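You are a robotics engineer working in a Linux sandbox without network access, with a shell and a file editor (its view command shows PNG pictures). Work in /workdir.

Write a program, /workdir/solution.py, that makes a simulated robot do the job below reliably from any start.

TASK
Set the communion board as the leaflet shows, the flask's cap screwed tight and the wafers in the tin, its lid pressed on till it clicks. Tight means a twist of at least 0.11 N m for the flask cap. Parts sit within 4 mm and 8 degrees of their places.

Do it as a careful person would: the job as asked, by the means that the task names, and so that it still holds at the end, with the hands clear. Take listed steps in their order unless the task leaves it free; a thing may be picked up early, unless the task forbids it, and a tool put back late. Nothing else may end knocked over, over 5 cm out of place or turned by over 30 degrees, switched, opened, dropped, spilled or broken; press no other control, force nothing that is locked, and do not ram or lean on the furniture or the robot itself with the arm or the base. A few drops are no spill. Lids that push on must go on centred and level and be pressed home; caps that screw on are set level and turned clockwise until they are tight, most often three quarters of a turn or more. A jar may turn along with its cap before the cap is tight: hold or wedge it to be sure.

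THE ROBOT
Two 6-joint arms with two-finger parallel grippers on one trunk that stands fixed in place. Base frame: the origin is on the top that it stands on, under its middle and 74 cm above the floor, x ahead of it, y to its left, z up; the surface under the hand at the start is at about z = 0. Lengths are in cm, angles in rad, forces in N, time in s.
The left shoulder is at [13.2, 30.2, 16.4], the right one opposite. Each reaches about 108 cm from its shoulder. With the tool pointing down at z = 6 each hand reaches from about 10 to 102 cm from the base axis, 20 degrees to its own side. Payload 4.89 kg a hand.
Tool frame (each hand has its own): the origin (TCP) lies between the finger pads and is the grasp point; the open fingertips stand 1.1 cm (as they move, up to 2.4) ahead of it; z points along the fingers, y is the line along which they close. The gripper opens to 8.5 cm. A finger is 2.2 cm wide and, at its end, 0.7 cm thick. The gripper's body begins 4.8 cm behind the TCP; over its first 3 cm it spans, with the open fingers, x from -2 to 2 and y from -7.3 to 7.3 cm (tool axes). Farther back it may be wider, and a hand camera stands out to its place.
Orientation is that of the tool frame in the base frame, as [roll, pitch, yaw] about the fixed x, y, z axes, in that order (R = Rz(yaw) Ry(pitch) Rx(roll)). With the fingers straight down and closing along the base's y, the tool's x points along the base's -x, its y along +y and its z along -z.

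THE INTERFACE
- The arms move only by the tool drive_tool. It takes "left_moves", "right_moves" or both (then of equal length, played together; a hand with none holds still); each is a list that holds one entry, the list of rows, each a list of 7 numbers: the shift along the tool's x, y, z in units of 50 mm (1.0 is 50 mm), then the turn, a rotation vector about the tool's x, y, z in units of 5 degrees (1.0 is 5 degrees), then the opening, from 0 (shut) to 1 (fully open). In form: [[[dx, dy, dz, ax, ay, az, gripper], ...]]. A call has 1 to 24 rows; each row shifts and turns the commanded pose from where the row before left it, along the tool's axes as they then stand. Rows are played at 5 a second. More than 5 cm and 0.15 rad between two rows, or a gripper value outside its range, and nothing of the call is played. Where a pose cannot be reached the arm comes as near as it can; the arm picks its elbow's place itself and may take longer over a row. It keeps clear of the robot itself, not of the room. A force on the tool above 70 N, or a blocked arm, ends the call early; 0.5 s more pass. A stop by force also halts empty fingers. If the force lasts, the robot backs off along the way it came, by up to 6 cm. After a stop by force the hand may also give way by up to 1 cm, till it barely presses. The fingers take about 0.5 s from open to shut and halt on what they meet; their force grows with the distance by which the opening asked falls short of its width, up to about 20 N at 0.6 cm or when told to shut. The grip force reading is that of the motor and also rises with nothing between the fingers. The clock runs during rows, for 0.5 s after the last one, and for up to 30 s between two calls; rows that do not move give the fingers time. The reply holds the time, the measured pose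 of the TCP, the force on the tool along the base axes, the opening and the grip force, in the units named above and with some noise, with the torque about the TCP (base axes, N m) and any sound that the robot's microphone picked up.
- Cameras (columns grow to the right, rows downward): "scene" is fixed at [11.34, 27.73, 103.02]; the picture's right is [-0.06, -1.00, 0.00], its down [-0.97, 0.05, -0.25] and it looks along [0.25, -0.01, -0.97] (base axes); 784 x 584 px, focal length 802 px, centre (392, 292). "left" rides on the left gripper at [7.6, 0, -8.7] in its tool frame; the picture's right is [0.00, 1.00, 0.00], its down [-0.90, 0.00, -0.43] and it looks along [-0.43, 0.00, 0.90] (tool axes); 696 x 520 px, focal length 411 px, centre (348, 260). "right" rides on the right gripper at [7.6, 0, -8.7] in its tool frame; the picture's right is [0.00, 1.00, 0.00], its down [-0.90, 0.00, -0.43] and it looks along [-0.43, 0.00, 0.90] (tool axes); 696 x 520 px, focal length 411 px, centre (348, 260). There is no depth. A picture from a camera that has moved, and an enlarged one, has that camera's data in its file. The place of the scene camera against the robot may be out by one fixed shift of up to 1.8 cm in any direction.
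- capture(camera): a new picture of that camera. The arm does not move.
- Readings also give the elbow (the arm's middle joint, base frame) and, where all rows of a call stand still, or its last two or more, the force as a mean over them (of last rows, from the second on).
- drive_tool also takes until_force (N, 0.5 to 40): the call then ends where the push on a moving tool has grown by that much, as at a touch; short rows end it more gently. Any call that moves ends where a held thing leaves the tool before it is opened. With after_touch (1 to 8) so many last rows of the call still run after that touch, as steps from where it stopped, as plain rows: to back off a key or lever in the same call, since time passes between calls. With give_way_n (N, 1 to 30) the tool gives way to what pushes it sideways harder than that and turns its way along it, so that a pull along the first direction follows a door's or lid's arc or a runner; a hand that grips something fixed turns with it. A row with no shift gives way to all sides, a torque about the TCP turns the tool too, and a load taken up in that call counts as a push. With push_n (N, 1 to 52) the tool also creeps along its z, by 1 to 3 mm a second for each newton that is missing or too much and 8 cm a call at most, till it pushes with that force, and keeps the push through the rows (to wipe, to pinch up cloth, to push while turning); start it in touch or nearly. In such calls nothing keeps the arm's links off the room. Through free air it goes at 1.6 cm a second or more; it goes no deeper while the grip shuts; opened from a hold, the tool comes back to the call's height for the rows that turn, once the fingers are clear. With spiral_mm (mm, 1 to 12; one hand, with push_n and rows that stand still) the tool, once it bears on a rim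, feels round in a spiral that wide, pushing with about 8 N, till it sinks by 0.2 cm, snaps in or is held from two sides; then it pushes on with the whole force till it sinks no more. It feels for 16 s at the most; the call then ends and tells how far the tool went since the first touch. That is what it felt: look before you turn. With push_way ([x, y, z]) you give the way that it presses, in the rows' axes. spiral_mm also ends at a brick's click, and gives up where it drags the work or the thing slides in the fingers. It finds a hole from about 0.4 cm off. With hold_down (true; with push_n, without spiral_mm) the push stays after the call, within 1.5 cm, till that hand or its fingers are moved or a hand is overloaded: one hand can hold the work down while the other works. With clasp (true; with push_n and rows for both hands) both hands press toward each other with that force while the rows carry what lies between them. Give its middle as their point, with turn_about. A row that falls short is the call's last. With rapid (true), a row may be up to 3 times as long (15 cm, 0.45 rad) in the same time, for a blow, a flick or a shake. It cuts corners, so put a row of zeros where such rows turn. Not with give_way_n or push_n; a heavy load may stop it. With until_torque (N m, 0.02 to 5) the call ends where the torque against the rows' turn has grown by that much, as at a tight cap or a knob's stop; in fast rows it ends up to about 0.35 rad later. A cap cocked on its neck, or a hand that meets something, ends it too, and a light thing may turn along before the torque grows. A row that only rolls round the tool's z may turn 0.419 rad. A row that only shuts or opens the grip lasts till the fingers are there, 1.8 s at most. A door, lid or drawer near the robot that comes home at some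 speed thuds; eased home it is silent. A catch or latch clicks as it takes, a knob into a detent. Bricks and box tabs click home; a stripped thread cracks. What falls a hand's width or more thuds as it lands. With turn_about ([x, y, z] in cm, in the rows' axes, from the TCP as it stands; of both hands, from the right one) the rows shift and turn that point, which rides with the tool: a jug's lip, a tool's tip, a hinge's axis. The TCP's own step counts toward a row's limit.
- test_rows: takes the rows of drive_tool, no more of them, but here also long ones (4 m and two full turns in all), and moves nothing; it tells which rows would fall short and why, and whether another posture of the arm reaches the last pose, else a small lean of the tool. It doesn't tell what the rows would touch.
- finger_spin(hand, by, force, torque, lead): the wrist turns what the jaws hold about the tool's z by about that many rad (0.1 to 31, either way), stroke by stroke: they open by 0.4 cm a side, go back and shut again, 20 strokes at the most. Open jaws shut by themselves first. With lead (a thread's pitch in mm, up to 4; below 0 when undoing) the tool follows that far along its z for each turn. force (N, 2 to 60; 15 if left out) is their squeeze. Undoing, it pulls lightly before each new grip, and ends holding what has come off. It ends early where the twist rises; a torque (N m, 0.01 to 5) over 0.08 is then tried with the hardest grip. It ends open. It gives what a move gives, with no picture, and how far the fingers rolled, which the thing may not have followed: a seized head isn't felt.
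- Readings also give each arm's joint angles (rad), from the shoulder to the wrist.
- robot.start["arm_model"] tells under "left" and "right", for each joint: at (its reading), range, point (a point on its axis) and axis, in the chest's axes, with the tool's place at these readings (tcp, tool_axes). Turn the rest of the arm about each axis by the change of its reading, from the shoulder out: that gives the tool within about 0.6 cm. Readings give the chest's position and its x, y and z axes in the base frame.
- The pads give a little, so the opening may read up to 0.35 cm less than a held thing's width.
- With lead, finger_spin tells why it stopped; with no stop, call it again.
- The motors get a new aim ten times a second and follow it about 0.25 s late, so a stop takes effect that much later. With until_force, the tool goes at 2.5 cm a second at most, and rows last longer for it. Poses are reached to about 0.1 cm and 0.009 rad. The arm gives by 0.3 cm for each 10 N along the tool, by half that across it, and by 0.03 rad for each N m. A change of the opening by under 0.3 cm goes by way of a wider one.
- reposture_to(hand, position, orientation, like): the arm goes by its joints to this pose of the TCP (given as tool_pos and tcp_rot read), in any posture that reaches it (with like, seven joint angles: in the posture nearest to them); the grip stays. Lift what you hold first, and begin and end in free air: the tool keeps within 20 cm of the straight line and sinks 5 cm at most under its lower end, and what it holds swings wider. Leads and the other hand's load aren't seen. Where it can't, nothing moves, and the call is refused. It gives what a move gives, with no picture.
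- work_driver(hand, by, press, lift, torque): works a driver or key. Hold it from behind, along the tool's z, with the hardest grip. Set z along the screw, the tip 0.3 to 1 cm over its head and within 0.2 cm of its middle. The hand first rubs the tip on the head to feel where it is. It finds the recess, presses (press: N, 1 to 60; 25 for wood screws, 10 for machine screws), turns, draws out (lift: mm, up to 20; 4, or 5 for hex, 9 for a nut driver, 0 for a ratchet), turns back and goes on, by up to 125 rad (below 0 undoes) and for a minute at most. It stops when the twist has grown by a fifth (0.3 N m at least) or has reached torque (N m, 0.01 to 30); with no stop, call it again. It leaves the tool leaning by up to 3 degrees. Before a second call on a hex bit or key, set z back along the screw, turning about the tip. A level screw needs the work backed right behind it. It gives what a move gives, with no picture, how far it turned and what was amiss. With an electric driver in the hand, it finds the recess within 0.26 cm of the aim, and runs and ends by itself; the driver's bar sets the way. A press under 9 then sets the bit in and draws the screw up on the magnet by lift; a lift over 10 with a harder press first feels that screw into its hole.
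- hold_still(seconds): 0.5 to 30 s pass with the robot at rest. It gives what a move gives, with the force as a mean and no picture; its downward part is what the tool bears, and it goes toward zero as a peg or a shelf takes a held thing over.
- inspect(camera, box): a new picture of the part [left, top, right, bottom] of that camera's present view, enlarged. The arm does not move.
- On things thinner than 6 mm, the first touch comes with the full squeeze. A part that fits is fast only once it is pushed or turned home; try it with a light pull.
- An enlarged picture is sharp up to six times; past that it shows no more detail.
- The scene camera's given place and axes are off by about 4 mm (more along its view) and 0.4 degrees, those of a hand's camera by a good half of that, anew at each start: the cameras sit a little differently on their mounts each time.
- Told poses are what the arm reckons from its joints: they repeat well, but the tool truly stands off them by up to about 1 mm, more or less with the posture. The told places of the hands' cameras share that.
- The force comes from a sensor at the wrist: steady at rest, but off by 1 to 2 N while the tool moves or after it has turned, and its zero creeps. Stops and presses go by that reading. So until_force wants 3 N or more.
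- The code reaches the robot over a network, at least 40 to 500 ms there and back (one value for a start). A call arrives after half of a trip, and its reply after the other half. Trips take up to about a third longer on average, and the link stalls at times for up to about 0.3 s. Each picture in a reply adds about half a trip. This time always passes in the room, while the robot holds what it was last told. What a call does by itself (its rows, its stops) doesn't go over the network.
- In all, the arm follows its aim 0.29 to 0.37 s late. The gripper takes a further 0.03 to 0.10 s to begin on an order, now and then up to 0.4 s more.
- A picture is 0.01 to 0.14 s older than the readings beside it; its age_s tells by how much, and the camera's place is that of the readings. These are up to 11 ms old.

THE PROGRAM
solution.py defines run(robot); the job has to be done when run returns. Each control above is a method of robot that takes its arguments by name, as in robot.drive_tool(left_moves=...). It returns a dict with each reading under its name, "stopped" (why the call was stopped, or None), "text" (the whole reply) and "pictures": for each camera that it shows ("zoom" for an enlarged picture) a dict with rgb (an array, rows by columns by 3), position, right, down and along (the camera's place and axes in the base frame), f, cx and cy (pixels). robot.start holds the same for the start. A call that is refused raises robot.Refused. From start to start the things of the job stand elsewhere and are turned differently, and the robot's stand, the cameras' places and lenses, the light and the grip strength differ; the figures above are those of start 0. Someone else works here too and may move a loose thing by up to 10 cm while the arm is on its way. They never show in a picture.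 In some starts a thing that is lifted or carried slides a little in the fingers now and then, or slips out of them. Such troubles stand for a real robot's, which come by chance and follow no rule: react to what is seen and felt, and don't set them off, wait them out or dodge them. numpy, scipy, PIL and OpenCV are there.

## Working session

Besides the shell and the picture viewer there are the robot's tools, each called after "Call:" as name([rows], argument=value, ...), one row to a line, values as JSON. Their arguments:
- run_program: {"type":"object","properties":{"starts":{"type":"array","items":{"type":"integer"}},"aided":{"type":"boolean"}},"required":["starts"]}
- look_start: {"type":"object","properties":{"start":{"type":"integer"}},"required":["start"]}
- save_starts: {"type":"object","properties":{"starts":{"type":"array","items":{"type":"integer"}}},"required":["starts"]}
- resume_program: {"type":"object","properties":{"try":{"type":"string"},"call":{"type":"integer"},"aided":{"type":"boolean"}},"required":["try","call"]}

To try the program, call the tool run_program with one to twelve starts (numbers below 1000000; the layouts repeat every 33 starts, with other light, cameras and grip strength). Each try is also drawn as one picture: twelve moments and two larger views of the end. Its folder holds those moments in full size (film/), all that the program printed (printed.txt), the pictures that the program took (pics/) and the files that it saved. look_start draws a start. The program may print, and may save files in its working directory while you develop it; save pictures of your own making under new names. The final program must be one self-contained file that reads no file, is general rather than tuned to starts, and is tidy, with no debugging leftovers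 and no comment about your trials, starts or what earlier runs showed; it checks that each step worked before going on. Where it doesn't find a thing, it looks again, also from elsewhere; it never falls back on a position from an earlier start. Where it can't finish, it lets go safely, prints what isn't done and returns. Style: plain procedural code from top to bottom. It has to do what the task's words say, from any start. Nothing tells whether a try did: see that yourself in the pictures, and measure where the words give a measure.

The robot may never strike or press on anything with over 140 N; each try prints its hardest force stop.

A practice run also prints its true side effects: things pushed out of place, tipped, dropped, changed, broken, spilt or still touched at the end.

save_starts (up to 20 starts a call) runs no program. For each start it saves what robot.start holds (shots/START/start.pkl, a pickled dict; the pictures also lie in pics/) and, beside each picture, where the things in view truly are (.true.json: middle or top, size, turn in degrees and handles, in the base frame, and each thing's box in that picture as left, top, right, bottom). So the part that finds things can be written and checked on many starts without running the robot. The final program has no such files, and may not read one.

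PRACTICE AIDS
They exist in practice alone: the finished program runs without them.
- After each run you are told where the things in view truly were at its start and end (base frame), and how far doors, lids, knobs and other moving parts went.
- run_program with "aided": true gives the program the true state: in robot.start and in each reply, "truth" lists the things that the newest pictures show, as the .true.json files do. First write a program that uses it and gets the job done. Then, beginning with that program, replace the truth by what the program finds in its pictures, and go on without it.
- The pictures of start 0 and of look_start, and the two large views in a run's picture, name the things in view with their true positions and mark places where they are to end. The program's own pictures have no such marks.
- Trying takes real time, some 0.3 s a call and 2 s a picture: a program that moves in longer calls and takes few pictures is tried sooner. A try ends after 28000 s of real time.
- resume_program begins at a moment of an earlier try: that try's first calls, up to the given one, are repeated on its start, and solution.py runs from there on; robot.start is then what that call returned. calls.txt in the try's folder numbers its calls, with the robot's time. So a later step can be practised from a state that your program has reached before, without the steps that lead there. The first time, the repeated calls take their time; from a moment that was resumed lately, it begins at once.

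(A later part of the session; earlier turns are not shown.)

```bash
cd /workdir && cat src/4_see.py src/6_stock.py
```

```text
# ---------------------------------------------------------------- pictures

def robot_balls(cell):
    """The whole robot as it now stands."""
    balls = [beads(a, b, r + 1.5, 16) for a, b, r in TRUNK]
    for hand in SIDE:
        pose = hand_pose(cell, hand)
        balls += [links_of(posture(cell, hand, pose[None]), "column", "shoulder", "upper", "fore", "wrist")[0],
                  carried(pose, hand_balls(finger_gap(cell, hand)))]
    return np.concatenate(balls)


def free_range(cell, view, shape):
    """For each pixel, how far the camera sees before the robot is in the way."""
    rows, columns = np.mgrid[1.5:shape[0]:4, 1.5:shape[1]:4]
    rays = np.dstack([columns - view["centre"][0], rows - view["centre"][1], np.full(rows.shape, view["f"])])
    rays = np.float32(rays @ view["axes"].T / np.linalg.norm(rays, axis=-1, keepdims=True))
    reach = np.full(rows.shape, 999, np.float32)
    for *centre, radius in robot_balls(cell):
        offset = np.float32(centre - view["position"])
        away = np.linalg.norm(offset)
        if away > radius + 3:
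            hit = rays @ offset > np.sqrt(away ** 2 - radius ** 2)
            reach[hit] = np.minimum(reach[hit], away)
    reach = cv2.morphologyEx(reach, cv2.MORPH_OPEN, cv2.getStructuringElement(cv2.MORPH_ELLIPSE, (11, 11)))
    return cv2.resize(reach, shape[::-1], interpolation=cv2.INTER_NEAREST)


def table_tint(cell, camera, tint, bright):
    """The colour in which this camera shows the table top: the commonest green of its pictures so far."""
    red, blue = tint[::3, ::3][bright[::3, ::3]].T
    green = (0.6 * red + 0.4 * blue < -0.05) & (blue < 0.06)
    counts, ticks, _ = np.histogram2d(red[green], blue[green], np.arange(-0.35, 0.15, 0.005))
    cell["greens"][camera] = cell["greens"].get(camera, 0) + ndimage.gaussian_filter(counts, 3)
    return ticks[list(np.unravel_index(cell["greens"][camera].argmax(), counts.shape))] + 0.0025


def view_of(cell, camera, picture):
    """Work a picture up into what the finders use: colour masks, edges and the camera's place."""
    turn, _, back = np.linalg.svd(np.array([picture["right"], picture["down"], picture["along"]], float).T)
    view = {"camera": camera, "told": (np.array(picture["position"], float), turn @ back), "f": picture["f"],
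            "centre": np.array([picture["cx"], picture["cy"]]) - 0.5}
    view = remounted(view, cell["mount"].get(camera, np.zeros(6)))
    rgb = np.asarray(picture["rgb"], np.float32)
    view["range"] = free_range(cell, view, rgb.shape[:2])

    soft = np.log(cv2.GaussianBlur(rgb, (0, 0), 1.2) + 8)
    tint, bright = soft[..., ::2] - soft[..., 1:2], soft.max(-1) > np.log(36)
    red, blue = np.moveaxis(tint - np.float32(table_tint(cell, camera, tint, bright)), -1, 0)
    for name, ((r0, b0), (r1, b1), width) in COLOURS.items():
        share = np.clip(((red - r0) * (r1 - r0) + (blue - b0) * (b1 - b0)) / ((r1 - r0) ** 2 + (b1 - b0) ** 2), 0, 1)
        near = (red - r0 - share * (r1 - r0)) ** 2 + (blue - b0 - share * (b1 - b0)) ** 2 < width ** 2
        view[name] = np.uint8(near & bright)

    shade = np.log(cv2.GaussianBlur(rgb, (0, 0), 0.7) + 20)
    view["shade"] = np.dstack([shade.mean(-1), shade[..., 0] - shade[..., 1], 0.7 * (shade[..., 2] - shade[..., 1])])
    gx, gy = (cv2.Sobel(view["shade"], -1, *order, scale=1 / 8) for order in ((1, 0), (0, 1)))
    xx, yy, xy = (cv2.GaussianBlur((a * b).sum(-1), (0, 0), 1.2) for a, b in ((gx, gx), (gy, gy), (gx, gy)))
    view["grain"] = np.dstack([xx - yy, 2 * xy]) / (xx + yy + 0.03 ** 2)[..., None]
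    return view


def remounted(view, fix):
    """The same view with the camera shifted and turned a little on its mount."""
    position, axes = view["told"]
    return dict(view, position=position + axes @ fix[:3], axes=axes @ Rotation.from_rotvec(fix[3:]).as_matrix())


def project(view, points):
    seen = (points - view["position"]) @ view["axes"]
    return view["f"] * seen[..., :2] / np.maximum(seen[..., 2:], 0.5) + view["centre"]


def sample(image, pixels):
    """Values of an image at a table of pixels; zero outside it."""
    return cv2.remap(image, np.float32(np.clip(pixels, -9, 9999)), None, cv2.INTER_LINEAR)


def in_sight(view, points):
    """Which of a table of points lie in the picture and are not hidden by the robot."""
    return sample(view["range"], project(view, points)) > np.linalg.norm(points - view["position"], axis=-1)


# ---------------------------------------------------------------- matching shapes to pictures

def clear_of(view, points, things):
    """Which points are not hidden by these things."""
    sight = view["position"] - points
    rays = points + np.geomspace(0.3, 11, 14)[:, None, None] * sight / np.linalg.norm(sight, axis=1, keepdims=True)
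    clear = np.ones(len(points), bool)
    for thing in things:
        clear &= distance_to(thing["kind"], thing["pose"], rays).min(0) > -0.04
    return clear


def outline(view, kind, pose, others=()):
    """The lines of a thing that show in a view: points in its own frame, and their normals in the picture."""
    rows = edges_of(kind)
    sight = (view["position"] - pose[:3]) @ axes_of(pose) - rows[:, :3]
    one, two = (sight * rows[:, 6:9]).sum(1) > 0, (sight * rows[:, 9:12]).sum(1) > 0
    rows = rows[np.where(rows[:, 12] > 0, one | two, one ^ two)]
    rows = rows[clear_of(view, placed(pose, rows[:, :3]), [*others, {"kind": kind, "pose": pose}])]
    points = placed(pose, rows[:, :3])
    along = project(view, placed(pose, rows[:, :3] + 0.01 * rows[:, 3:6])) - project(view, points)
    return rows[:, :3], along[:, ::-1] * [1, -1] / (np.linalg.norm(along, axis=1, keepdims=True) + 1e-9)


def likeness(views, kind, pose, shifts=np.zeros((1, 3)), others=()):
    """How well edges and colour agree with a thing at this pose plus each shift, and how well it is in sight."""
    total, weight = np.zeros(len(shifts)), np.zeros(len(shifts))
    core = placed(pose, core_of(kind)) + shifts[:, None]
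    for view in views:
        if not in_sight(view, core[:, ::8]).any():
            continue
        points, normals = outline(view, kind, pose, others)
        if len(points) < 8:
            continue
        points = placed(pose, points) + shifts[:, None]
        shown = in_sight(view, points)
        core_shown = in_sight(view, core) & clear_of(view, placed(pose, core_of(kind)), others)
        grain = sample(view["grain"], project(view, points))
        agree = grain[..., 0] * (normals[:, 0] ** 2 - normals[:, 1] ** 2) + grain[..., 1] * 2 * normals.prod(1)
        edges = (agree * shown).sum(1) / (shown.sum(1) + 1)
        colour = (sample(view[KIT[kind]["colour"]], project(view, core)) * core_shown).sum(1) / (core_shown.sum(1) + 1)
        sharpness = min(1.5, view["f"] / np.linalg.norm(pose[:3] - view["position"]) / 10)
        worth = shown.mean(1) * core_shown.mean(1) * sharpness ** 2
        total += worth * edges * np.clip(colour / 0.6, 0, 1)
        weight += worth
    return total / (weight + 0.05), weight


def nearest_edges(view, kind, pose, reach, others):
    """Pair a thing's outline with the edges found within reach (pixels) across it."""
    points, normals = outline(view, kind, pose, others)
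    if len(points) == 0:
        return points, normals, normals, np.zeros(0)
    pixels, shown = project(view, placed(pose, points)), in_sight(view, placed(pose, points)[None])[0]
    steps = np.arange(-reach - 1, reach + 1.1, 0.5)
    across = pixels[:, None] + steps[:, None] * normals[:, None]
    shown &= sample(view["range"], across).min(1) > 0
    profile = sum(sample(view["shade"], across + aside * normals[:, None, ::-1] * [1, -1]) for aside in (-1.5, 0, 1.5))
    slope = np.linalg.norm(profile[:, 2:] - profile[:, :-2], axis=-1) / 3
    before, here, after, steps = slope[:, :-2], slope[:, 1:-1], slope[:, 2:], steps[2:-2]
    merit = ((here > before) & (here >= after)) * here ** 2 / (here ** 2 + 0.04 ** 2) * np.exp(-(steps / reach) ** 2)
    best = np.arange(len(points)), merit.argmax(1)
    offset = (steps + 0.25 * (after - before) / np.maximum(2 * here - before - after, 1e-6))[best]
    keep = shown & (merit[best] > 0.05)
    return points[keep], normals[keep], (pixels + offset[:, None] * normals)[keep], merit[best][keep]


def fit(layout, start, spread, reaches=(6, 4, 2.5, 1.5, 1.5), others=()):
    """Adjust values, each expected within its spread, till outlines lie on the edges in the pictures.

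    layout(values) lists (view, kind, pose).
    """
    start, spread = np.array(start, float), np.array(spread, float)
    values = start.copy()
    for reach in reaches:
        pairs = [nearest_edges(view, kind, pose, reach, others) for view, kind, pose in layout(values)]
        merit = np.concatenate([pair[3] for pair in pairs])
        misses = [np.concatenate([((project(view, placed(pose, points)) - found) * normals).sum(1)
                                  for (view, _, pose), (points, normals, found, _) in zip(layout(trial), pairs)])
                  for trial in [values, *(values + 0.01 * np.diag(spread))]]
        slopes, step = (np.array(misses[1:]) - misses[0]) / 0.01, np.zeros(len(values))
        for _ in range(4):
            weighted = slopes * merit / (1 + ((misses[0] + step @ slopes) / (0.4 * reach)) ** 2) / 4
            step = -np.linalg.solve(weighted @ slopes.T + np.eye(len(values)),
                                    weighted @ misses[0] + (values - start) / spread)
        values = values + step * spread
    return values


def fit_pose(views, kind, pose, spread=(1, 1, 0.001, 0.2, 0.001), **options):
    """Refine a thing's pose; by default it only slides and turns on what it stands on."""
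    return fit(lambda values: [(view, kind, values) for view in views], pose, spread, **options)


# ---------------------------------------------------------------- finding things

def ground_grid(low, high, step, z):
    x, y = np.meshgrid(np.arange(low[0], high[0], step), np.arange(low[1], high[1], step), indexing="ij")
    return np.dstack([x, y, np.full(x.shape, z)])


def share_of(views, colour, points):
    """For a table of points, in what share of the views that see them they show this colour."""
    shown = [in_sight(view, points) for view in views]
    hits = sum(sample(view[colour], project(view, points)) * seen for view, seen in zip(views, shown))
    return hits / np.maximum(sum(shown), 1)


def find_board(views, others=()):
    """The board's pose and how well it matches."""
    grid = ground_grid(*WORK_AREA, 0.5, BOARD_TOP)
    evidence = np.float32(share_of(views, "wood", grid) - share_of(views, "table", grid))
    patch, guesses = ground_grid((-15, -15), (15.1, 15.1), 0.5, 1.2), []
    for yaw in np.arange(0, np.pi, np.pi / 60):
        stencil = np.clip(0.5 - 2 * distance_to("board", np.array([0, 0, 0, yaw, 0]), patch), 0, 1)
        cover = cv2.filter2D(evidence, -1, np.float32(stencil), borderType=cv2.BORDER_CONSTANT)
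        guesses.append((cover.max(), *grid.reshape(-1, 3)[cover.argmax(), :2], yaw))
    _, x, y, yaw = max(guesses)
    poses = [fit_pose(views, "board", [x, y, 0, yaw + turn, 0], reaches=(12, 8, 5, 3, 2), others=others)
             for turn in (0, np.pi)]
    scores = [likeness(views, "board", pose, others=others)[0][0] for pose in poses]
    return poses[np.argmax(scores)], max(scores)


def candidates(views, kind, ground, tilt=0.0, count=8):
    """The likeliest poses of a part that rests at this tilt over one of these points: (score, weight, pose)."""
    upright_round = is_round(kind) and abs(np.sin(tilt)) < 0.01
    yaws = [0.0] if upright_round else np.arange(0, np.pi if tilt == 0 else 2 * np.pi, np.pi / 12)
    probe = 0.9 * height_of(kind) if upright_round else middle_of(kind, resting(kind, 0, 0, tilt=tilt))[2]
    spots = np.concatenate([part[share_of(views, KIT[kind]["colour"], part[None] + probe * UP)[0] > 0.4]
                            for part in np.array_split(ground, len(ground) // 30000 + 1)])
    tiles, guesses = (spots // [6, 6, 1]) @ [1, 100, 10000], []
    for tile in np.unique(tiles):
        group = spots[tiles == tile]
        for yaw in yaws:
            pose = resting(kind, *group.mean(0), yaw, tilt)
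            scores = likeness(views, kind, pose, group - group.mean(0))[0]
            guesses += [(scores[index], group[index], pose + [*(group[index] - group.mean(0)), 0, 0])
                        for index in np.argsort(-scores)[:12] if scores[index] > 0.15]
    taken, found = [], []
    for _, spot, pose in sorted(guesses, key=lambda guess: -guess[0]):
        if len(taken) < count and all(np.linalg.norm(spot - other) > 2 for other in taken):
            taken.append(spot)
            near = [view for view in views if in_sight(view, spot[None, None] + probe * UP)[0, 0]] or views
            pose = fit_pose(near, kind, pose, reaches=(4, 2.5, 1.5))
            score, weight = likeness(views, kind, pose)
            found.append((score[0], weight[0], pose))
    return sorted(found, key=lambda entry: -entry[0])


# ---------------------------------------------------------------- keeping track of things

def look(cell, hand):
    view = view_of(cell, hand, cell["robot"].capture(camera=hand)["pictures"][hand])
    if not cell["load"]:
        carve(cell, view)
        cell["views"] = cell["views"][-17:] + [view]
    return view


def loose_parts(cell, kind=None):
    return [thing for thing in cell["things"]
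            if thing["kind"] in GRIP and "step" not in thing and kind in (None, thing["kind"])]


def missing_kinds(cell):
    have = [thing["kind"] for thing in [*cell["things"], *cell["load"].values()]]
    return [kind for kind in GRIP if have.count(kind) < sum(step[0] == kind for step in STEPS)]


def seat_pose(cell, step):
    _, place, foot, _ = step
    board = cell["board"]["pose"]
    return np.array([*placed(board, [[*place, foot]])[0], board[3], 0])


def set_board(cell, pose):
    """Note where the board is, and with it what has been set on it."""
    cell["board"]["pose"] = pose * [1, 1, 1, 1, 0]
    for thing in cell["things"]:
        if "step" in thing:
            thing["pose"] = seat_pose(cell, thing["step"])


def open_ground(cell, near=None):
    """Points of the table and the board where a part could rest: not deep inside unknown clutter."""
    low, high = WORK_AREA if near is None else (near[:2] - 22, near[:2] + 22)
    ground = ground_grid(low, high, 0.25, 0).reshape(-1, 3)
    bare = ndimage.uniform_filter(np.float32(cell["clutter"] == 0), 11)
    ground = ground[ndimage.map_coordinates(bare, (ground[:, :2] - WORK_AREA[0]).T, order=1) > 0.3]
    return ground + BOARD_TOP * UP * (distance_to("board", cell["board"]["pose"], ground + UP) < 0)[:, None]


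def take_stock(cell, near=None):
    """Look through the recent pictures for the parts that are missing."""
    chart_clutter(cell)
    ground, found = open_ground(cell, near), []
    for kind in missing_kinds(cell):
        fell = kind in cell["fallen"]
        for tilt in [0.0] + FALLEN[kind] * fell:
            points = ground[fell | (ground[:, 2] == 0)]
            found += [(*entry, kind) for entry in candidates(cell["views"], kind, points, tilt)] if len(points) else []
    for score, weight, pose, kind in sorted(found, key=lambda entry: -entry[0]):
        apart = thing_gaps(cell["things"], carried(pose, np.pad(core_of(kind), [(0, 0), (0, 1)]))).min()
        if kind in missing_kinds(cell) and score > KIT[kind]["match"] and weight > 0.7 and apart > -0.1:
            cell["things"].append({"kind": kind, "pose": pose})
    chart_clutter(cell)


def lose(cell, thing):
    """A part is not where it was; until it is found again, the ground round that place counts as taken."""
    cell["things"], cell["views"], cell["last place"] = others_than(cell, thing), [], thing["pose"]
    around = np.linalg.norm(ground_grid(*WORK_AREA, 1.0, 0)[..., :2] - thing["pose"][:2], axis=-1) < 13
    cell["clutter"][around] = np.maximum(cell["clutter"][around], np.ceil(height_of(thing["kind"])))
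    chart_clutter(cell)


def look_down_on(cell, place, height, roll):
    """A picture of a place from above, by whichever hand can take it, the wrist turned about this far."""
    for hand in sorted(SIDE, key=lambda hand: hand != cell["worker"]):
        try:
            return look_with(cell, hand, place, height, roll)
        except Setback:
            continue
    raise Setback(f"no hand can look at {np.round(place[:2])}")


def look_with(cell, hand, place, height, roll):
    shifts = np.array([(x, y, z, 0, 0) for x, y, z in product((0, -4, 4, -8, 8), (0, -4, 4, -8, 8), (0, 3, 8))])
    poses = shifts + [place[0], place[1], height, 0, 0]
    poses[:, 3] = posture(cell, hand, poses)["heading"] + roll
    cell["gap"][hand] = 0 if hand in cell["load"] else WIDE_OPEN
    go_to_best(cell, hand, poses, 0.3 * np.linalg.norm(shifts, axis=1))
    return look(cell, hand)


def search(cell, kinds):
    """Look from more and more places, first where a part was last seen, till no part of these kinds is missing."""
    near = cell.pop("last place", None)
    for roll in () if near is None else (0.0, 2.1, -2.1):
        with suppress(Setback):
            look_down_on(cell, near, 24, roll)
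        if len(cell["views"]) > 1:
            take_stock(cell, near)
        if not set(kinds) & set(missing_kinds(cell)):
            return
    for hand, pose, heading in LOOKOUTS + [("right", pose, 2.6) for pose in OVERVIEW]:
        cell["gap"][hand] = WIDE_OPEN
        with suppress(Setback):
            park = park_pose(cell, OTHER[hand], np.clip(heading, *swing_range(cell, OTHER[hand])))
            go_to(cell, hand, np.array(pose, float), park)
            look(cell, hand)
            take_stock(cell)
        if not set(kinds) & set(missing_kinds(cell)):
            return
    raise Setback("not found: " + ", ".join(missing_kinds(cell)))


def recognise(cell, view, thing, extra=()):
    """Fit a known thing to a new picture: its pose, whether it matches there, and whether it is well in sight."""
    kind, others = thing["kind"], [*others_than(cell, thing), *extra]
    spread = (0.5, 0.5, 0.1 if kind == "board" else 0.001, 0.1, 0.001)
    pose = fit_pose([view], kind, thing["pose"], spread, reaches=(10, 6, 4, 2.5, 1.5, 1.5), others=others)
    score, weight = likeness([view], kind, pose, others=others)
    return pose, score[0] > 0.8 * KIT[kind]["match"], weight[0] > 1.3


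def check_surroundings(cell, view, target):
    """Bring the loose parts and the board up to date from a close picture.  Raises if any has been moved."""
    gone = []
    for thing in [cell["board"], *loose_parts(cell)]:
        if thing is target or in_sight(view, middle_of(thing["kind"], thing["pose"])[None, None])[0, 0]:
            pose, matches, well_seen = recognise(cell, view, thing)
            if thing is target and matches:
                thing["pose"] = pose
            elif not matches and (well_seen or thing is target):
                gone.append(thing)
    for thing in gone:
        if thing is cell["board"]:
            relocate_board(cell)
        else:
            lose(cell, thing)
    if gone:
        cell["views"].append(view)
        carve(cell, view)
        raise Setback(f"the {gone[0]['kind']} is not where it was")


def relocate_board(cell):
    views = []
    for roll in (0.0, 2.1, -2.1):
        views.append(look_down_on(cell, cell["board"]["pose"], 28, roll))
        pose, score = find_board(views)
        if score > KIT["board"]["match"]:
            set_board(cell, pose)
            return
    raise Setback("the board is not to be seen")


def calibrate(cell, hand):
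    """Find how a hand's camera really sits on its mount, from pictures of the board with the wrist turned three ways."""
    views = [look_with(cell, hand, cell["board"]["pose"], z, roll) for roll, z in ((2.1, 16), (0, 14), (-2.1, 16))]
    others, spread = others_than(cell, cell["board"]), [1, 1, 0.05, 0.1, 0.001, 0.3, 0.3, 0.3, 0.006, 0.006, 0.006]
    values = fit(lambda trial: [(remounted(view, trial[5:]), "board", trial[:5]) for view in views],
                 [*cell["board"]["pose"], 0, 0, 0, 0, 0, 0], spread, (14, 10, 6, 4, 2.5, 1.5), others)
    if min(likeness([remounted(view, values[5:])], "board", values[:5], others=others)[0] for view in views) < 0.55:
        relocate_board(cell)
        raise Setback("the board is not where it was")
    views = [view for view in cell["views"] if view["camera"] == hand]
    values = fit(lambda trial: [(remounted(view, trial[5:]), "board", trial[:5]) for view in views],
                 values, spread, (2.5, 1.5, 1.5), others)
    cell["mount"][hand] = values[5:]
    cell["views"] = [remounted(view, cell["mount"].get(view["camera"], np.zeros(6))) for view in cell["views"]]
    set_board(cell, values[:5])


def survey(cell):
    """Lift the left hand out of the way, look the table over with the right, and find the board and the parts."""
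    cell["things"], cell["views"] = [], []
    chart_clutter(cell)
    travel(cell, "left", park_pose(cell, "left", heading_of(cell, "left")))
    for pose in OVERVIEW:
        with suppress(Setback):
            travel(cell, "right", np.array(pose, float))
            look(cell, "right")
    if not cell["views"]:
        raise Setback("the table cannot be looked over")
    pose, score = find_board(cell["views"])
    if score < KIT["board"]["match"]:
        raise Setback("the board is not to be seen")
    cell["board"] = {"kind": "board", "pose": pose}
    cell["things"] = [cell["board"]]
    chart_clutter(cell)
    calibrate(cell, "right")
    take_stock(cell)
```

```bash
cd /workdir && cat src/5_plan.py dev/trace.py
```

```text
# ---------------------------------------------------------------- what is in the way

def carve(cell, view):
    """What lies between a camera and bare table top is empty: lower the map of unknown clutter accordingly."""
    bare = cv2.erode(cv2.medianBlur(view["table"], 7), np.ones((3, 3))) * (view["range"] > 900)
    for z in range(0, CLUTTER_TOP, 2):
        empty = sample(bare, project(view, ground_grid(*WORK_AREA, 1.0, z))) > 0
        cell["clutter"][empty] = np.minimum(cell["clutter"][empty], z)


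def chart_clutter(cell):
    """Strike the known things from the clutter map and work out the distance to the rest.

    Only the leaflets stand over 10 cm high, and they lean away from the robot: clutter is taken to
    rise no faster than they do from its near edge, and not to fall again behind.
    """
    ground = ground_grid(*WORK_AREA, 1.0, 0)
    for thing in cell["things"]:
        for z in (1.0, 2.8):
            cell["clutter"][distance_to(thing["kind"], thing["pose"], ground + z * UP) < 1.6] = 0
    for base in cell["base"].values():
        cell["clutter"][np.linalg.norm(ground[..., :2] - base[:2], axis=-1) < 10] = 0
    heights, depth, highest = ndimage.grey_opening(cell["clutter"], 2), 0, 0
    for row in heights:
        depth, highest = (depth + 1) * (row > 0), np.maximum(highest, row) * (row > 0)
        row[:] = np.minimum(highest, np.maximum(10, 1.4 * depth + 2))
    solid = np.arange(CLUTTER_TOP + 10) < heights[..., None]
    cell["leeway"] = ndimage.distance_transform_edt(~solid) - ndimage.distance_transform_edt(solid)


def clutter_gap(cell, balls):
    index = np.moveaxis(balls[..., :3] - [*WORK_AREA[0], 0], -1, 0)
    return (ndimage.map_coordinates(cell["leeway"], index, order=1, mode="nearest") - balls[..., 3]).min(-1)


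def thing_gaps(things, balls):
    """For each thing and each set of balls, their least distance, counted up to 5 cm."""
    gaps = np.full((len(things) + 1, *balls.shape[:-1]), 5.0)
    for gap, thing in zip(gaps, things):
        kind, pose = thing["kind"], thing["pose"]
        apart = np.linalg.norm(balls[..., :3] - middle_of(kind, pose), axis=-1) - balls[..., 3]
        near = apart < 1.2 * radius_of(kind) + height_of(kind) / 2 + 5
        gap[near] = np.minimum(distance_to(kind, pose, balls[near][:, :3]) - balls[near][:, 3], 5)
    return gaps.min(-1)


def others_than(cell, thing):
    return [other for other in cell["things"] if other is not thing]


def part_balls(kind):
    points = edges_of(kind)[:, :3]
    points = points[::len(points) // 60 | 1]
    return np.column_stack([points, np.zeros(len(points))])


def moving_balls(cell, hand, poses, gap):
    arm = posture(cell, hand, poses)
    return np.concatenate([carried(poses, hand_balls(gap)), links_of(arm, "fore", "wrist")], 1)


def swing_range(cell, hand):
    """The headings between which an arm can swing without its low shoulder sweeping over something tall."""
    now, limits = heading_of(cell, hand), []
    for end in (-3.1, max(now, 0.9) if hand == "left" and "cross" in missing_kinds(cell) else 3.1):
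        headings = np.linspace(now, end, 60)
        arm = posture(cell, hand, np.array([park_pose(cell, hand, heading) for heading in headings]))
        gaps = thing_gaps(cell["things"], arm["shoulder"]).min(0)
        limits.append(headings[np.cumprod(gaps > min(0.6, gaps[0] - 0.01)).sum() - 1] + 0.01 * np.sign(end))
    return limits


def within_swing(cell, hand, poses, limits):
    heading = posture(cell, hand, poses)["heading"]
    return (limits[0] <= heading) & (heading <= limits[1])


# ---------------------------------------------------------------- getting about

def routes(cell, hand, start, goal):
    """Ways from start to goal, the shorter first, each as a rise, a crossing and a descent."""
    base, options = cell["base"][hand][:2], []
    polar = [[np.hypot(*(pose[:2] - base)), np.arctan2(*(pose[:2] - base)[::-1])] for pose in (start, goal)]
    lowest = min(max(start[2], goal[2]), 24)
    heights = [(start[2], goal[2])] + [(lowest + lift,) * 2 for lift in (0, 1.5, 3, 5, 7, 10, 14, 19, 25)]
    heights += [(max(start[2], level), max(goal[2], level)) for level in (16, 24, 32)]
    for first, last in set(heights):
        ends = raised(start, first - start[2]), raised(goal, last - goal[2])
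        for bulge in (None, 0, -8, 8, -18, 18):
            fine = np.linspace(*ends, 200)
            if bulge is not None:
                away, angle = np.linspace(*polar, 200).T
                away += bulge * np.sin(np.linspace(0, np.pi, 200))
                fine[:, :2] = base + away[:, None] * np.column_stack([np.cos(angle), np.sin(angle)])
            change = np.diff(fine, axis=0)
            rows = np.maximum(np.linalg.norm(change[:, :3], axis=1) / 3.5, np.linalg.norm(change[:, 3:], axis=1) / 0.11)
            marks = np.linspace(0, rows.sum(), int(rows.sum()) + 2)[1:-1]
            crossing = [*fine[1:][np.searchsorted(rows.cumsum(), marks)], ends[1]]
            length = np.linalg.norm(change[:, :3], axis=1).sum() + abs(first - start[2]) + abs(last - goal[2])
            options.append((length, steps_to(start, ends[0], 3), crossing, steps_to(ends[1], goal, 3)))
    return [option[1:] for option in sorted(options, key=lambda option: option[0])]


def find_route(cell, hand, goal):
    """Poses that lead to the goal with room to spare, or None."""
    start, other, gap = hand_pose(cell, hand), hand_pose(cell, OTHER[hand]), max(finger_gap(cell, hand), cell["gap"][hand])
    goal, load, limits = unwound(cell, hand, goal)[0], cell["load"].get(hand), swing_range(cell, hand)
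    if self_clearance(cell, hand, goal[None], gap, other)[0] < SELF_MARGIN - 0.5:
        return None
    needed = min(SELF_MARGIN, self_clearance(cell, hand, np.array([start, goal]), gap, other).min() - 0.2)
    options = routes(cell, hand, start, goal)
    for margin, doubt in ((1.8, 1.8), (0.6, 0.3), (0.6, -2.0)):
        for rise, crossing, descent in options:
            poses = np.array([start, *rise, *crossing, *descent])
            if not (posture(cell, hand, poses[2:])["ok"] & within_swing(cell, hand, poses[2:], limits)).all():
                continue
            balls = moving_balls(cell, hand, poses, gap)
            if load:
                balls = np.concatenate([balls, carried(part_at(poses, load["hold"]), part_balls(load["kind"]))], 1)
            known = np.minimum(thing_gaps(cell["things"], balls).min(0), (balls[..., 2] - balls[..., 3]).min(1))
            unknown = clutter_gap(cell, balls)
            aloft = slice(len(rise), -len(descent))
            if (known[aloft].min() < margin or known.min() < min(known[0], known[-1], 0.6) - 0.3
                    or unknown[aloft].min() < doubt or unknown.min() < min(unknown[0], unknown[-1], doubt) - 0.5
                    or self_clearance(cell, hand, poses[2:], gap, other).min() < needed):
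                continue
            if robot_agrees(cell, hand, poses[1:]):
                return [*rise, rise[-1], *crossing, crossing[-1], *descent]
            needed += 0.3
    return None


def travel(cell, hand, goal):
    route = find_route(cell, hand, goal)
    if route is None:
        raise Setback(f"the {hand} hand has no clear way to {np.round(goal[:3])}")
    stopped = play(cell, hand, rows_through(cell, hand, route), rest=1)
    if stopped:
        raise Setback(f"the {hand} hand was stopped on its way")


def parking_places(cell, hand):
    """Where an idle arm may wait, each place with the trouble of getting there, the easiest first."""
    now, (low, high) = heading_of(cell, hand), swing_range(cell, hand)
    headings = [heading for heading in SIDE[hand] * np.arange(-0.6, 3, 0.35) if low < heading < high]
    prices = [(0.0, now)] + sorted((0.5 + 0.1 * abs(heading - now), heading) for heading in headings)
    return [(price, park_pose(cell, hand, heading)) for price, heading in prices]


def crowding(cell, hand, poses, gap, things):
    """For each pose, a cost that grows as the hand comes near things; infinite where it would touch or can't reach."""
    balls, arm = moving_balls(cell, hand, poses, gap), posture(cell, hand, poses)
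    gaps, unknown = thing_gaps(things, balls), clutter_gap(cell, balls)
    cost = 4 * np.exp(-np.maximum(gaps, 0) / 0.5).sum(0) + 3 * np.exp(-unknown / 1.2) + 3 * (abs(arm["roll"]) > 2.75)
    cost += 0.12 * abs(arm["roll"] - posture(cell, hand, hand_pose(cell, hand)[None])["roll"])
    usable = arm["ok"] & within_swing(cell, hand, poses, swing_range(cell, hand)) & (gaps.min(0) > 0.1)
    return np.where(usable & ((balls[..., 2] - 1.2 * balls[..., 3]).min(1) > 0.1) & (unknown > -2), cost, np.inf)


def choose(cell, hand, stations, limit=np.inf):
    """Take one pose at each station, and a waiting place for the other arm that leaves room for them all.

    A station is (poses, their costs, finger gap, how far above them the hand must also get).
    Returns (cost, waiting place, the index of the pose at each station), or None if nothing is cheaper than the limit.
    """
    best = None
    for price, park in parking_places(cell, OTHER[hand]):
        if price + sum(station[1].min() for station in stations) >= limit:
            break
        chosen = []
        for poses, costs, gap, lift in stations:
            order = np.argsort(costs)[:np.isfinite(costs).sum()]
            room = np.minimum(*(self_clearance(cell, hand, raised(poses[order], up), gap, park) for up in (0, lift)))
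            totals = np.where(room > SELF_MARGIN, costs[order] + 3 * np.exp(SELF_MARGIN - room), np.inf)
            chosen.append(order[totals.argmin()])
            price += totals.min()
        if price < limit:
            best, limit = (price, park, chosen), price
    return best


def go_to(cell, hand, goal, park):
    """Send the other arm to its waiting place and this hand to its goal."""
    other = OTHER[hand]
    if np.linalg.norm(hand_pose(cell, other)[:3] - park[:3]) > 2:
        if find_route(cell, other, park) is None:
            travel(cell, hand, park_pose(cell, hand, np.clip(0.6 * SIDE[hand], *swing_range(cell, hand))))
        travel(cell, other, park)
    cell["worker"] = hand
    travel(cell, hand, goal)


def go_to_best(cell, hand, poses, costs=0.0, lift=0.0):
    """Bring the hand above the best of these poses, and return that pose's index."""
    gap = max(finger_gap(cell, hand), cell["gap"][hand])
    costs = costs + crowding(cell, hand, raised(poses, lift), gap, cell["things"])
    choice = choose(cell, hand, [(poses, costs, gap, lift)])
    if choice is None:
        raise Setback(f"the {hand} hand cannot get to {np.round(poses[0, :3])}")
    _, park, (index,) = choice
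    go_to(cell, hand, raised(poses[index], lift), park)
    return index


# ---------------------------------------------------------------- choosing grips

def turns_of(kind, pose):
    """All the poses that leave a part standing or lying just as it is in this one, keeping the tilt."""
    if abs(np.sin(pose[4])) > 0.01:
        return pose[None]
    return pose + np.outer(np.arange(0, 2 * np.pi, np.pi / 12 if is_round(kind) else np.pi), [0, 0, 0, 1, 0])


def hold_for(kind, lean, ends):
    """The part's pose in the hand, leaning this much, gripped as deeply as both ends of its trip allow; or None.

    Each end is (the part's tilt there, how far above its lowest point the fingertips must stay).
    """
    width, height, bite = GRIP[kind]
    for tilt, clear in ends:
        above = resting(kind, 0, 0, tilt=tilt)[2] + height * np.cos(tilt) - clear
        bite = min(bite, (above - 1.1 * abs(np.sin(tilt - lean))) / max(np.cos(tilt - lean), 0.1))
    if bite < 0.45:
        return None
    return np.array([-height * np.sin(lean), 0, bite - tip_ahead(width) - height * np.cos(lean), 0, lean])


def fingertip_height(poses, gap):
    return poses[..., 2] - tip_ahead(gap) * np.cos(poses[..., 4]) - 1.1 * abs(np.sin(poses[..., 4]))


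def landing_poses(kind, hold, goal):
    """The hand's poses for each of the goal's: the part is down, or all but down with the fingertips at the rim."""
    poses = hand_for(goal["poses"], hold)
    poses[:, 2] += np.maximum(goal["ledge"] + 0.2 - fingertip_height(poses, GRIP[kind][0]), 0)
    return poses


def landing_costs(cell, hand, kind, poses, goal):
    """Crowding, and a little for having the camera on the side away from the board."""
    camera = placed(poses, [[-7.6, 0, 8.7]])[:, 0, :2]
    outside = np.linalg.norm(camera - cell["board"]["pose"][:2], axis=1)
    return (crowding(cell, hand, poses, GRIP[kind][0] + RELEASE_ROOM, cell["things"]) + goal["costs"]
            + 0.04 * (outside - outside.min()))


def look_lift(kind, pose, hand_poses):
    """How far above its gripping pose the hand stops for a last look."""
    return top_of(kind, pose) + 2.2 - fingertip_height(hand_poses, GRIP[kind][0]).min()


def plan_trip(cell, thing, goal, limit=np.inf):
    """The cheapest way to grip a part and land it at the goal, or None."""
    kind, pose, best = thing["kind"], thing["pose"], None
    width, landing = GRIP[kind][0], goal["poses"][0, 4]
    stances = [turns_of(kind, pose)]
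    if len(stances[0]) == 1:
        stances.append((pose * [1, 1, 1, 1, -1] + [0, 0, 0, np.pi, 0])[None])
    clear = max(0.3, goal["ledge"] - goal["poses"][0, 2] + 0.2 - LONGEST_FALL)
    for step in (0, 1, -1, 2, -2, 3, -3, 4, 5, 6):
        for hand, stance in product(sorted(SIDE, key=lambda hand: hand != cell["worker"]), stances):
            lean = wrap(stance[0, 4] - step * np.pi / 12)
            tilts = wrap(np.array([stance[0, 4], landing]) - lean)
            price = (np.where(tilts > 0, 2, -3) * tilts).sum() + 1.5 * (hand != cell["worker"]) + (hand not in cell["mount"])
            hold = hold_for(kind, lean, [(stance[0, 4], 0.3), (landing, clear)])
            if price >= limit or hold is None or not goal["tilts"][0] <= tilts[1] <= goal["tilts"][1]:
                continue
            picks, puts = hand_for(stance, hold), landing_poses(kind, hold, goal)
            picks[:, 4], puts[:, 4] = tilts
            stations = [(picks, crowding(cell, hand, picks, width + GRIP_ROOM, others_than(cell, thing)),
                         width + GRIP_ROOM, look_lift(kind, pose, picks)),
                        (puts, landing_costs(cell, hand, kind, puts, goal), width + RELEASE_ROOM, goal["lift"] + 4)]
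            choice = choose(cell, hand, stations, limit - price)
            if choice:
                limit = price + choice[0]
                best = {"cost": limit, "hand": hand, "park": choice[1], "pick": picks[choice[2][0]], "hold": hold, "goal": goal}
    return best


# ================= development tracing (not part of the final file)
import pickle as _pk, time as _tm, traceback as _tb
np.set_printoptions(precision=2,suppress=True,linewidth=220)
_L=[]; _P=[]; _S={}
def _log(*a):
    c=_S.get('cell'); _L.append('[%d %.0f] '%(_S.get('n',0),c['reading']['time_s'] if c else 0)+' '.join(str(x) for x in a))
def _state(cell):
    return _pk.loads(_pk.dumps({k:({a:b for a,b in v.items() if a not in('pictures','text')} if k=='reading' else v.astype(np.int8) if k=='clutter' else v) for k,v in cell.items() if k not in('robot','views','leeway','greens')}))
class _R:
    def __init__(s,r): s.r=r; s.start=r.start; s.Refused=r.Refused
    def __getattr__(s,name):
        def f(**kw):
            _S['n']=_S.get('n',0)+1
            r=getattr(s.r,name)(**kw)
            if name=='capture':
                p={k:v for k,v in r['pictures'][kw['camera']].items() if k!='rgb'}
                _P.append(dict(pic=p,cam=kw['camera'],call=_S['n'],cell=_state(_S['cell']),truth=r.get('truth'),by=[x.name for x in _tb.extract_stack() if x.name!='g'][-3]))
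            elif name=='test_rows':
                if 'fall short' in r['text']: _log('  test_rows:',r['text'][:200])
            else:
                h='left' if 'left_moves' in kw else 'right'
                ex={k:v for k,v in kw.items() if 'moves' not in k}
                if ex or r['stopped'] or r.get('heard') or 'out of reach' in r['text']:
                    _log('   ',h[0],ex,r[h+'_tool_pos'],'F',r[h+'_ft_force'],'Tz',r[h+'_torque'][2],'g',r[h+'_finger_gap'],(r['stopped'] or '').replace('the force on the tool changed by as much as was asked','touch')[:110],r.get('heard') or '',[v[:150] for k,v in r.items() if 'out of reach' in k or 'spiral' in k] or '')
            return r
        return f
def _wrap(name,after=None,before=None):
    f=globals()[name]
    def g(*a,**k):
        b=before(*a,**k) if before else None; t=_tm.process_time()
        r=f(*a,**k); _S['dt']=_tm.process_time()-t; _S['b']=b
        if after: after(r,*a,**k)
        return r
    globals()[name]=g
def _th(t): return '%s%s'%(t['kind'],t['pose'])
_wrap('persist',before=lambda c,a,*x:(_S.update(cell=c),_log('==',a.__name__,*x)))
_wrap('recover',before=lambda c:_log('!! SETBACK',__import__('sys').exc_info()[1]))
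_wrap('take_stock',lambda r,c,*a:_log('stock %.1fs'%_S['dt'],len(c['views']),'views',*[_th(t) for t in c['things'][_S['b']:]],'missing',missing_kinds(c)),lambda c,*a:len(c['things']))
_wrap('candidates',lambda r,v,k,g,t=0,**kw:_log('   cand',k,'%.2f'%t,*['%.2f/%.1f(%.0f,%.0f)'%(s,w,*p[:2]) for s,w,p in r[:6 if k=='cup' else 3]]))
_wrap('calibrate',lambda r,c,h:_log('calib',h,c['mount'][h][:3],np.degrees(c['mount'][h][3:]),c['board']['pose']))
_wrap('plan_step',lambda r,c,s:_log('plan %.1fs'%_S['dt'],_th(r[0]),r[1]['hand'],'cost %.1f'%r[1]['cost'],'pick',r[1]['pick'],'park %.2f'%r[1]['park'][3],'' if r[1]['goal']['step'] else 'ASIDE'))
_wrap('find_route',lambda r,c,h,g:_log('  route',h,g,None if r is None else len(r),'%.1fs'%_S['dt']) if r is None or _S['dt']>2 else None)
def _rec(r,c,v,t,extra=()):
    s,w=likeness([v],t['kind'],r[0],others=[*others_than(c,t),*extra])
    _log('  see',t['kind'],(r[0]-t['pose'])[:4],'%.2f/%.1f'%(s[0],w[0]),'' if r[1] else 'NO')
_wrap('recognise',_rec)
_wrap('check_hold',lambda r,c,h,v:_log('  hold',c['load'][h]['kind'],c['load'][h]['hold']-_S['b'],'%.2f'%likeness([v],c['load'][h]['kind'],part_at(hand_pose(c,h),c['load'][h]['hold']))[0][0],'gap',finger_gap(c,h)),lambda c,h,v:c['load'][h]['hold'].copy())
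_wrap('line_up',lambda r,c,h,g:_log('  landing',r))
_wrap('tighten',lambda r,*a:(_log('twist %.2f'%r),print('twist %.2f'%r)))
_run=run
def run(robot):
    try: _run(_R(robot))
    finally:
        open('log.txt','w').write('\n'.join(_L)+'\n'); _pk.dump(_P,open('data.pkl','wb'))
```

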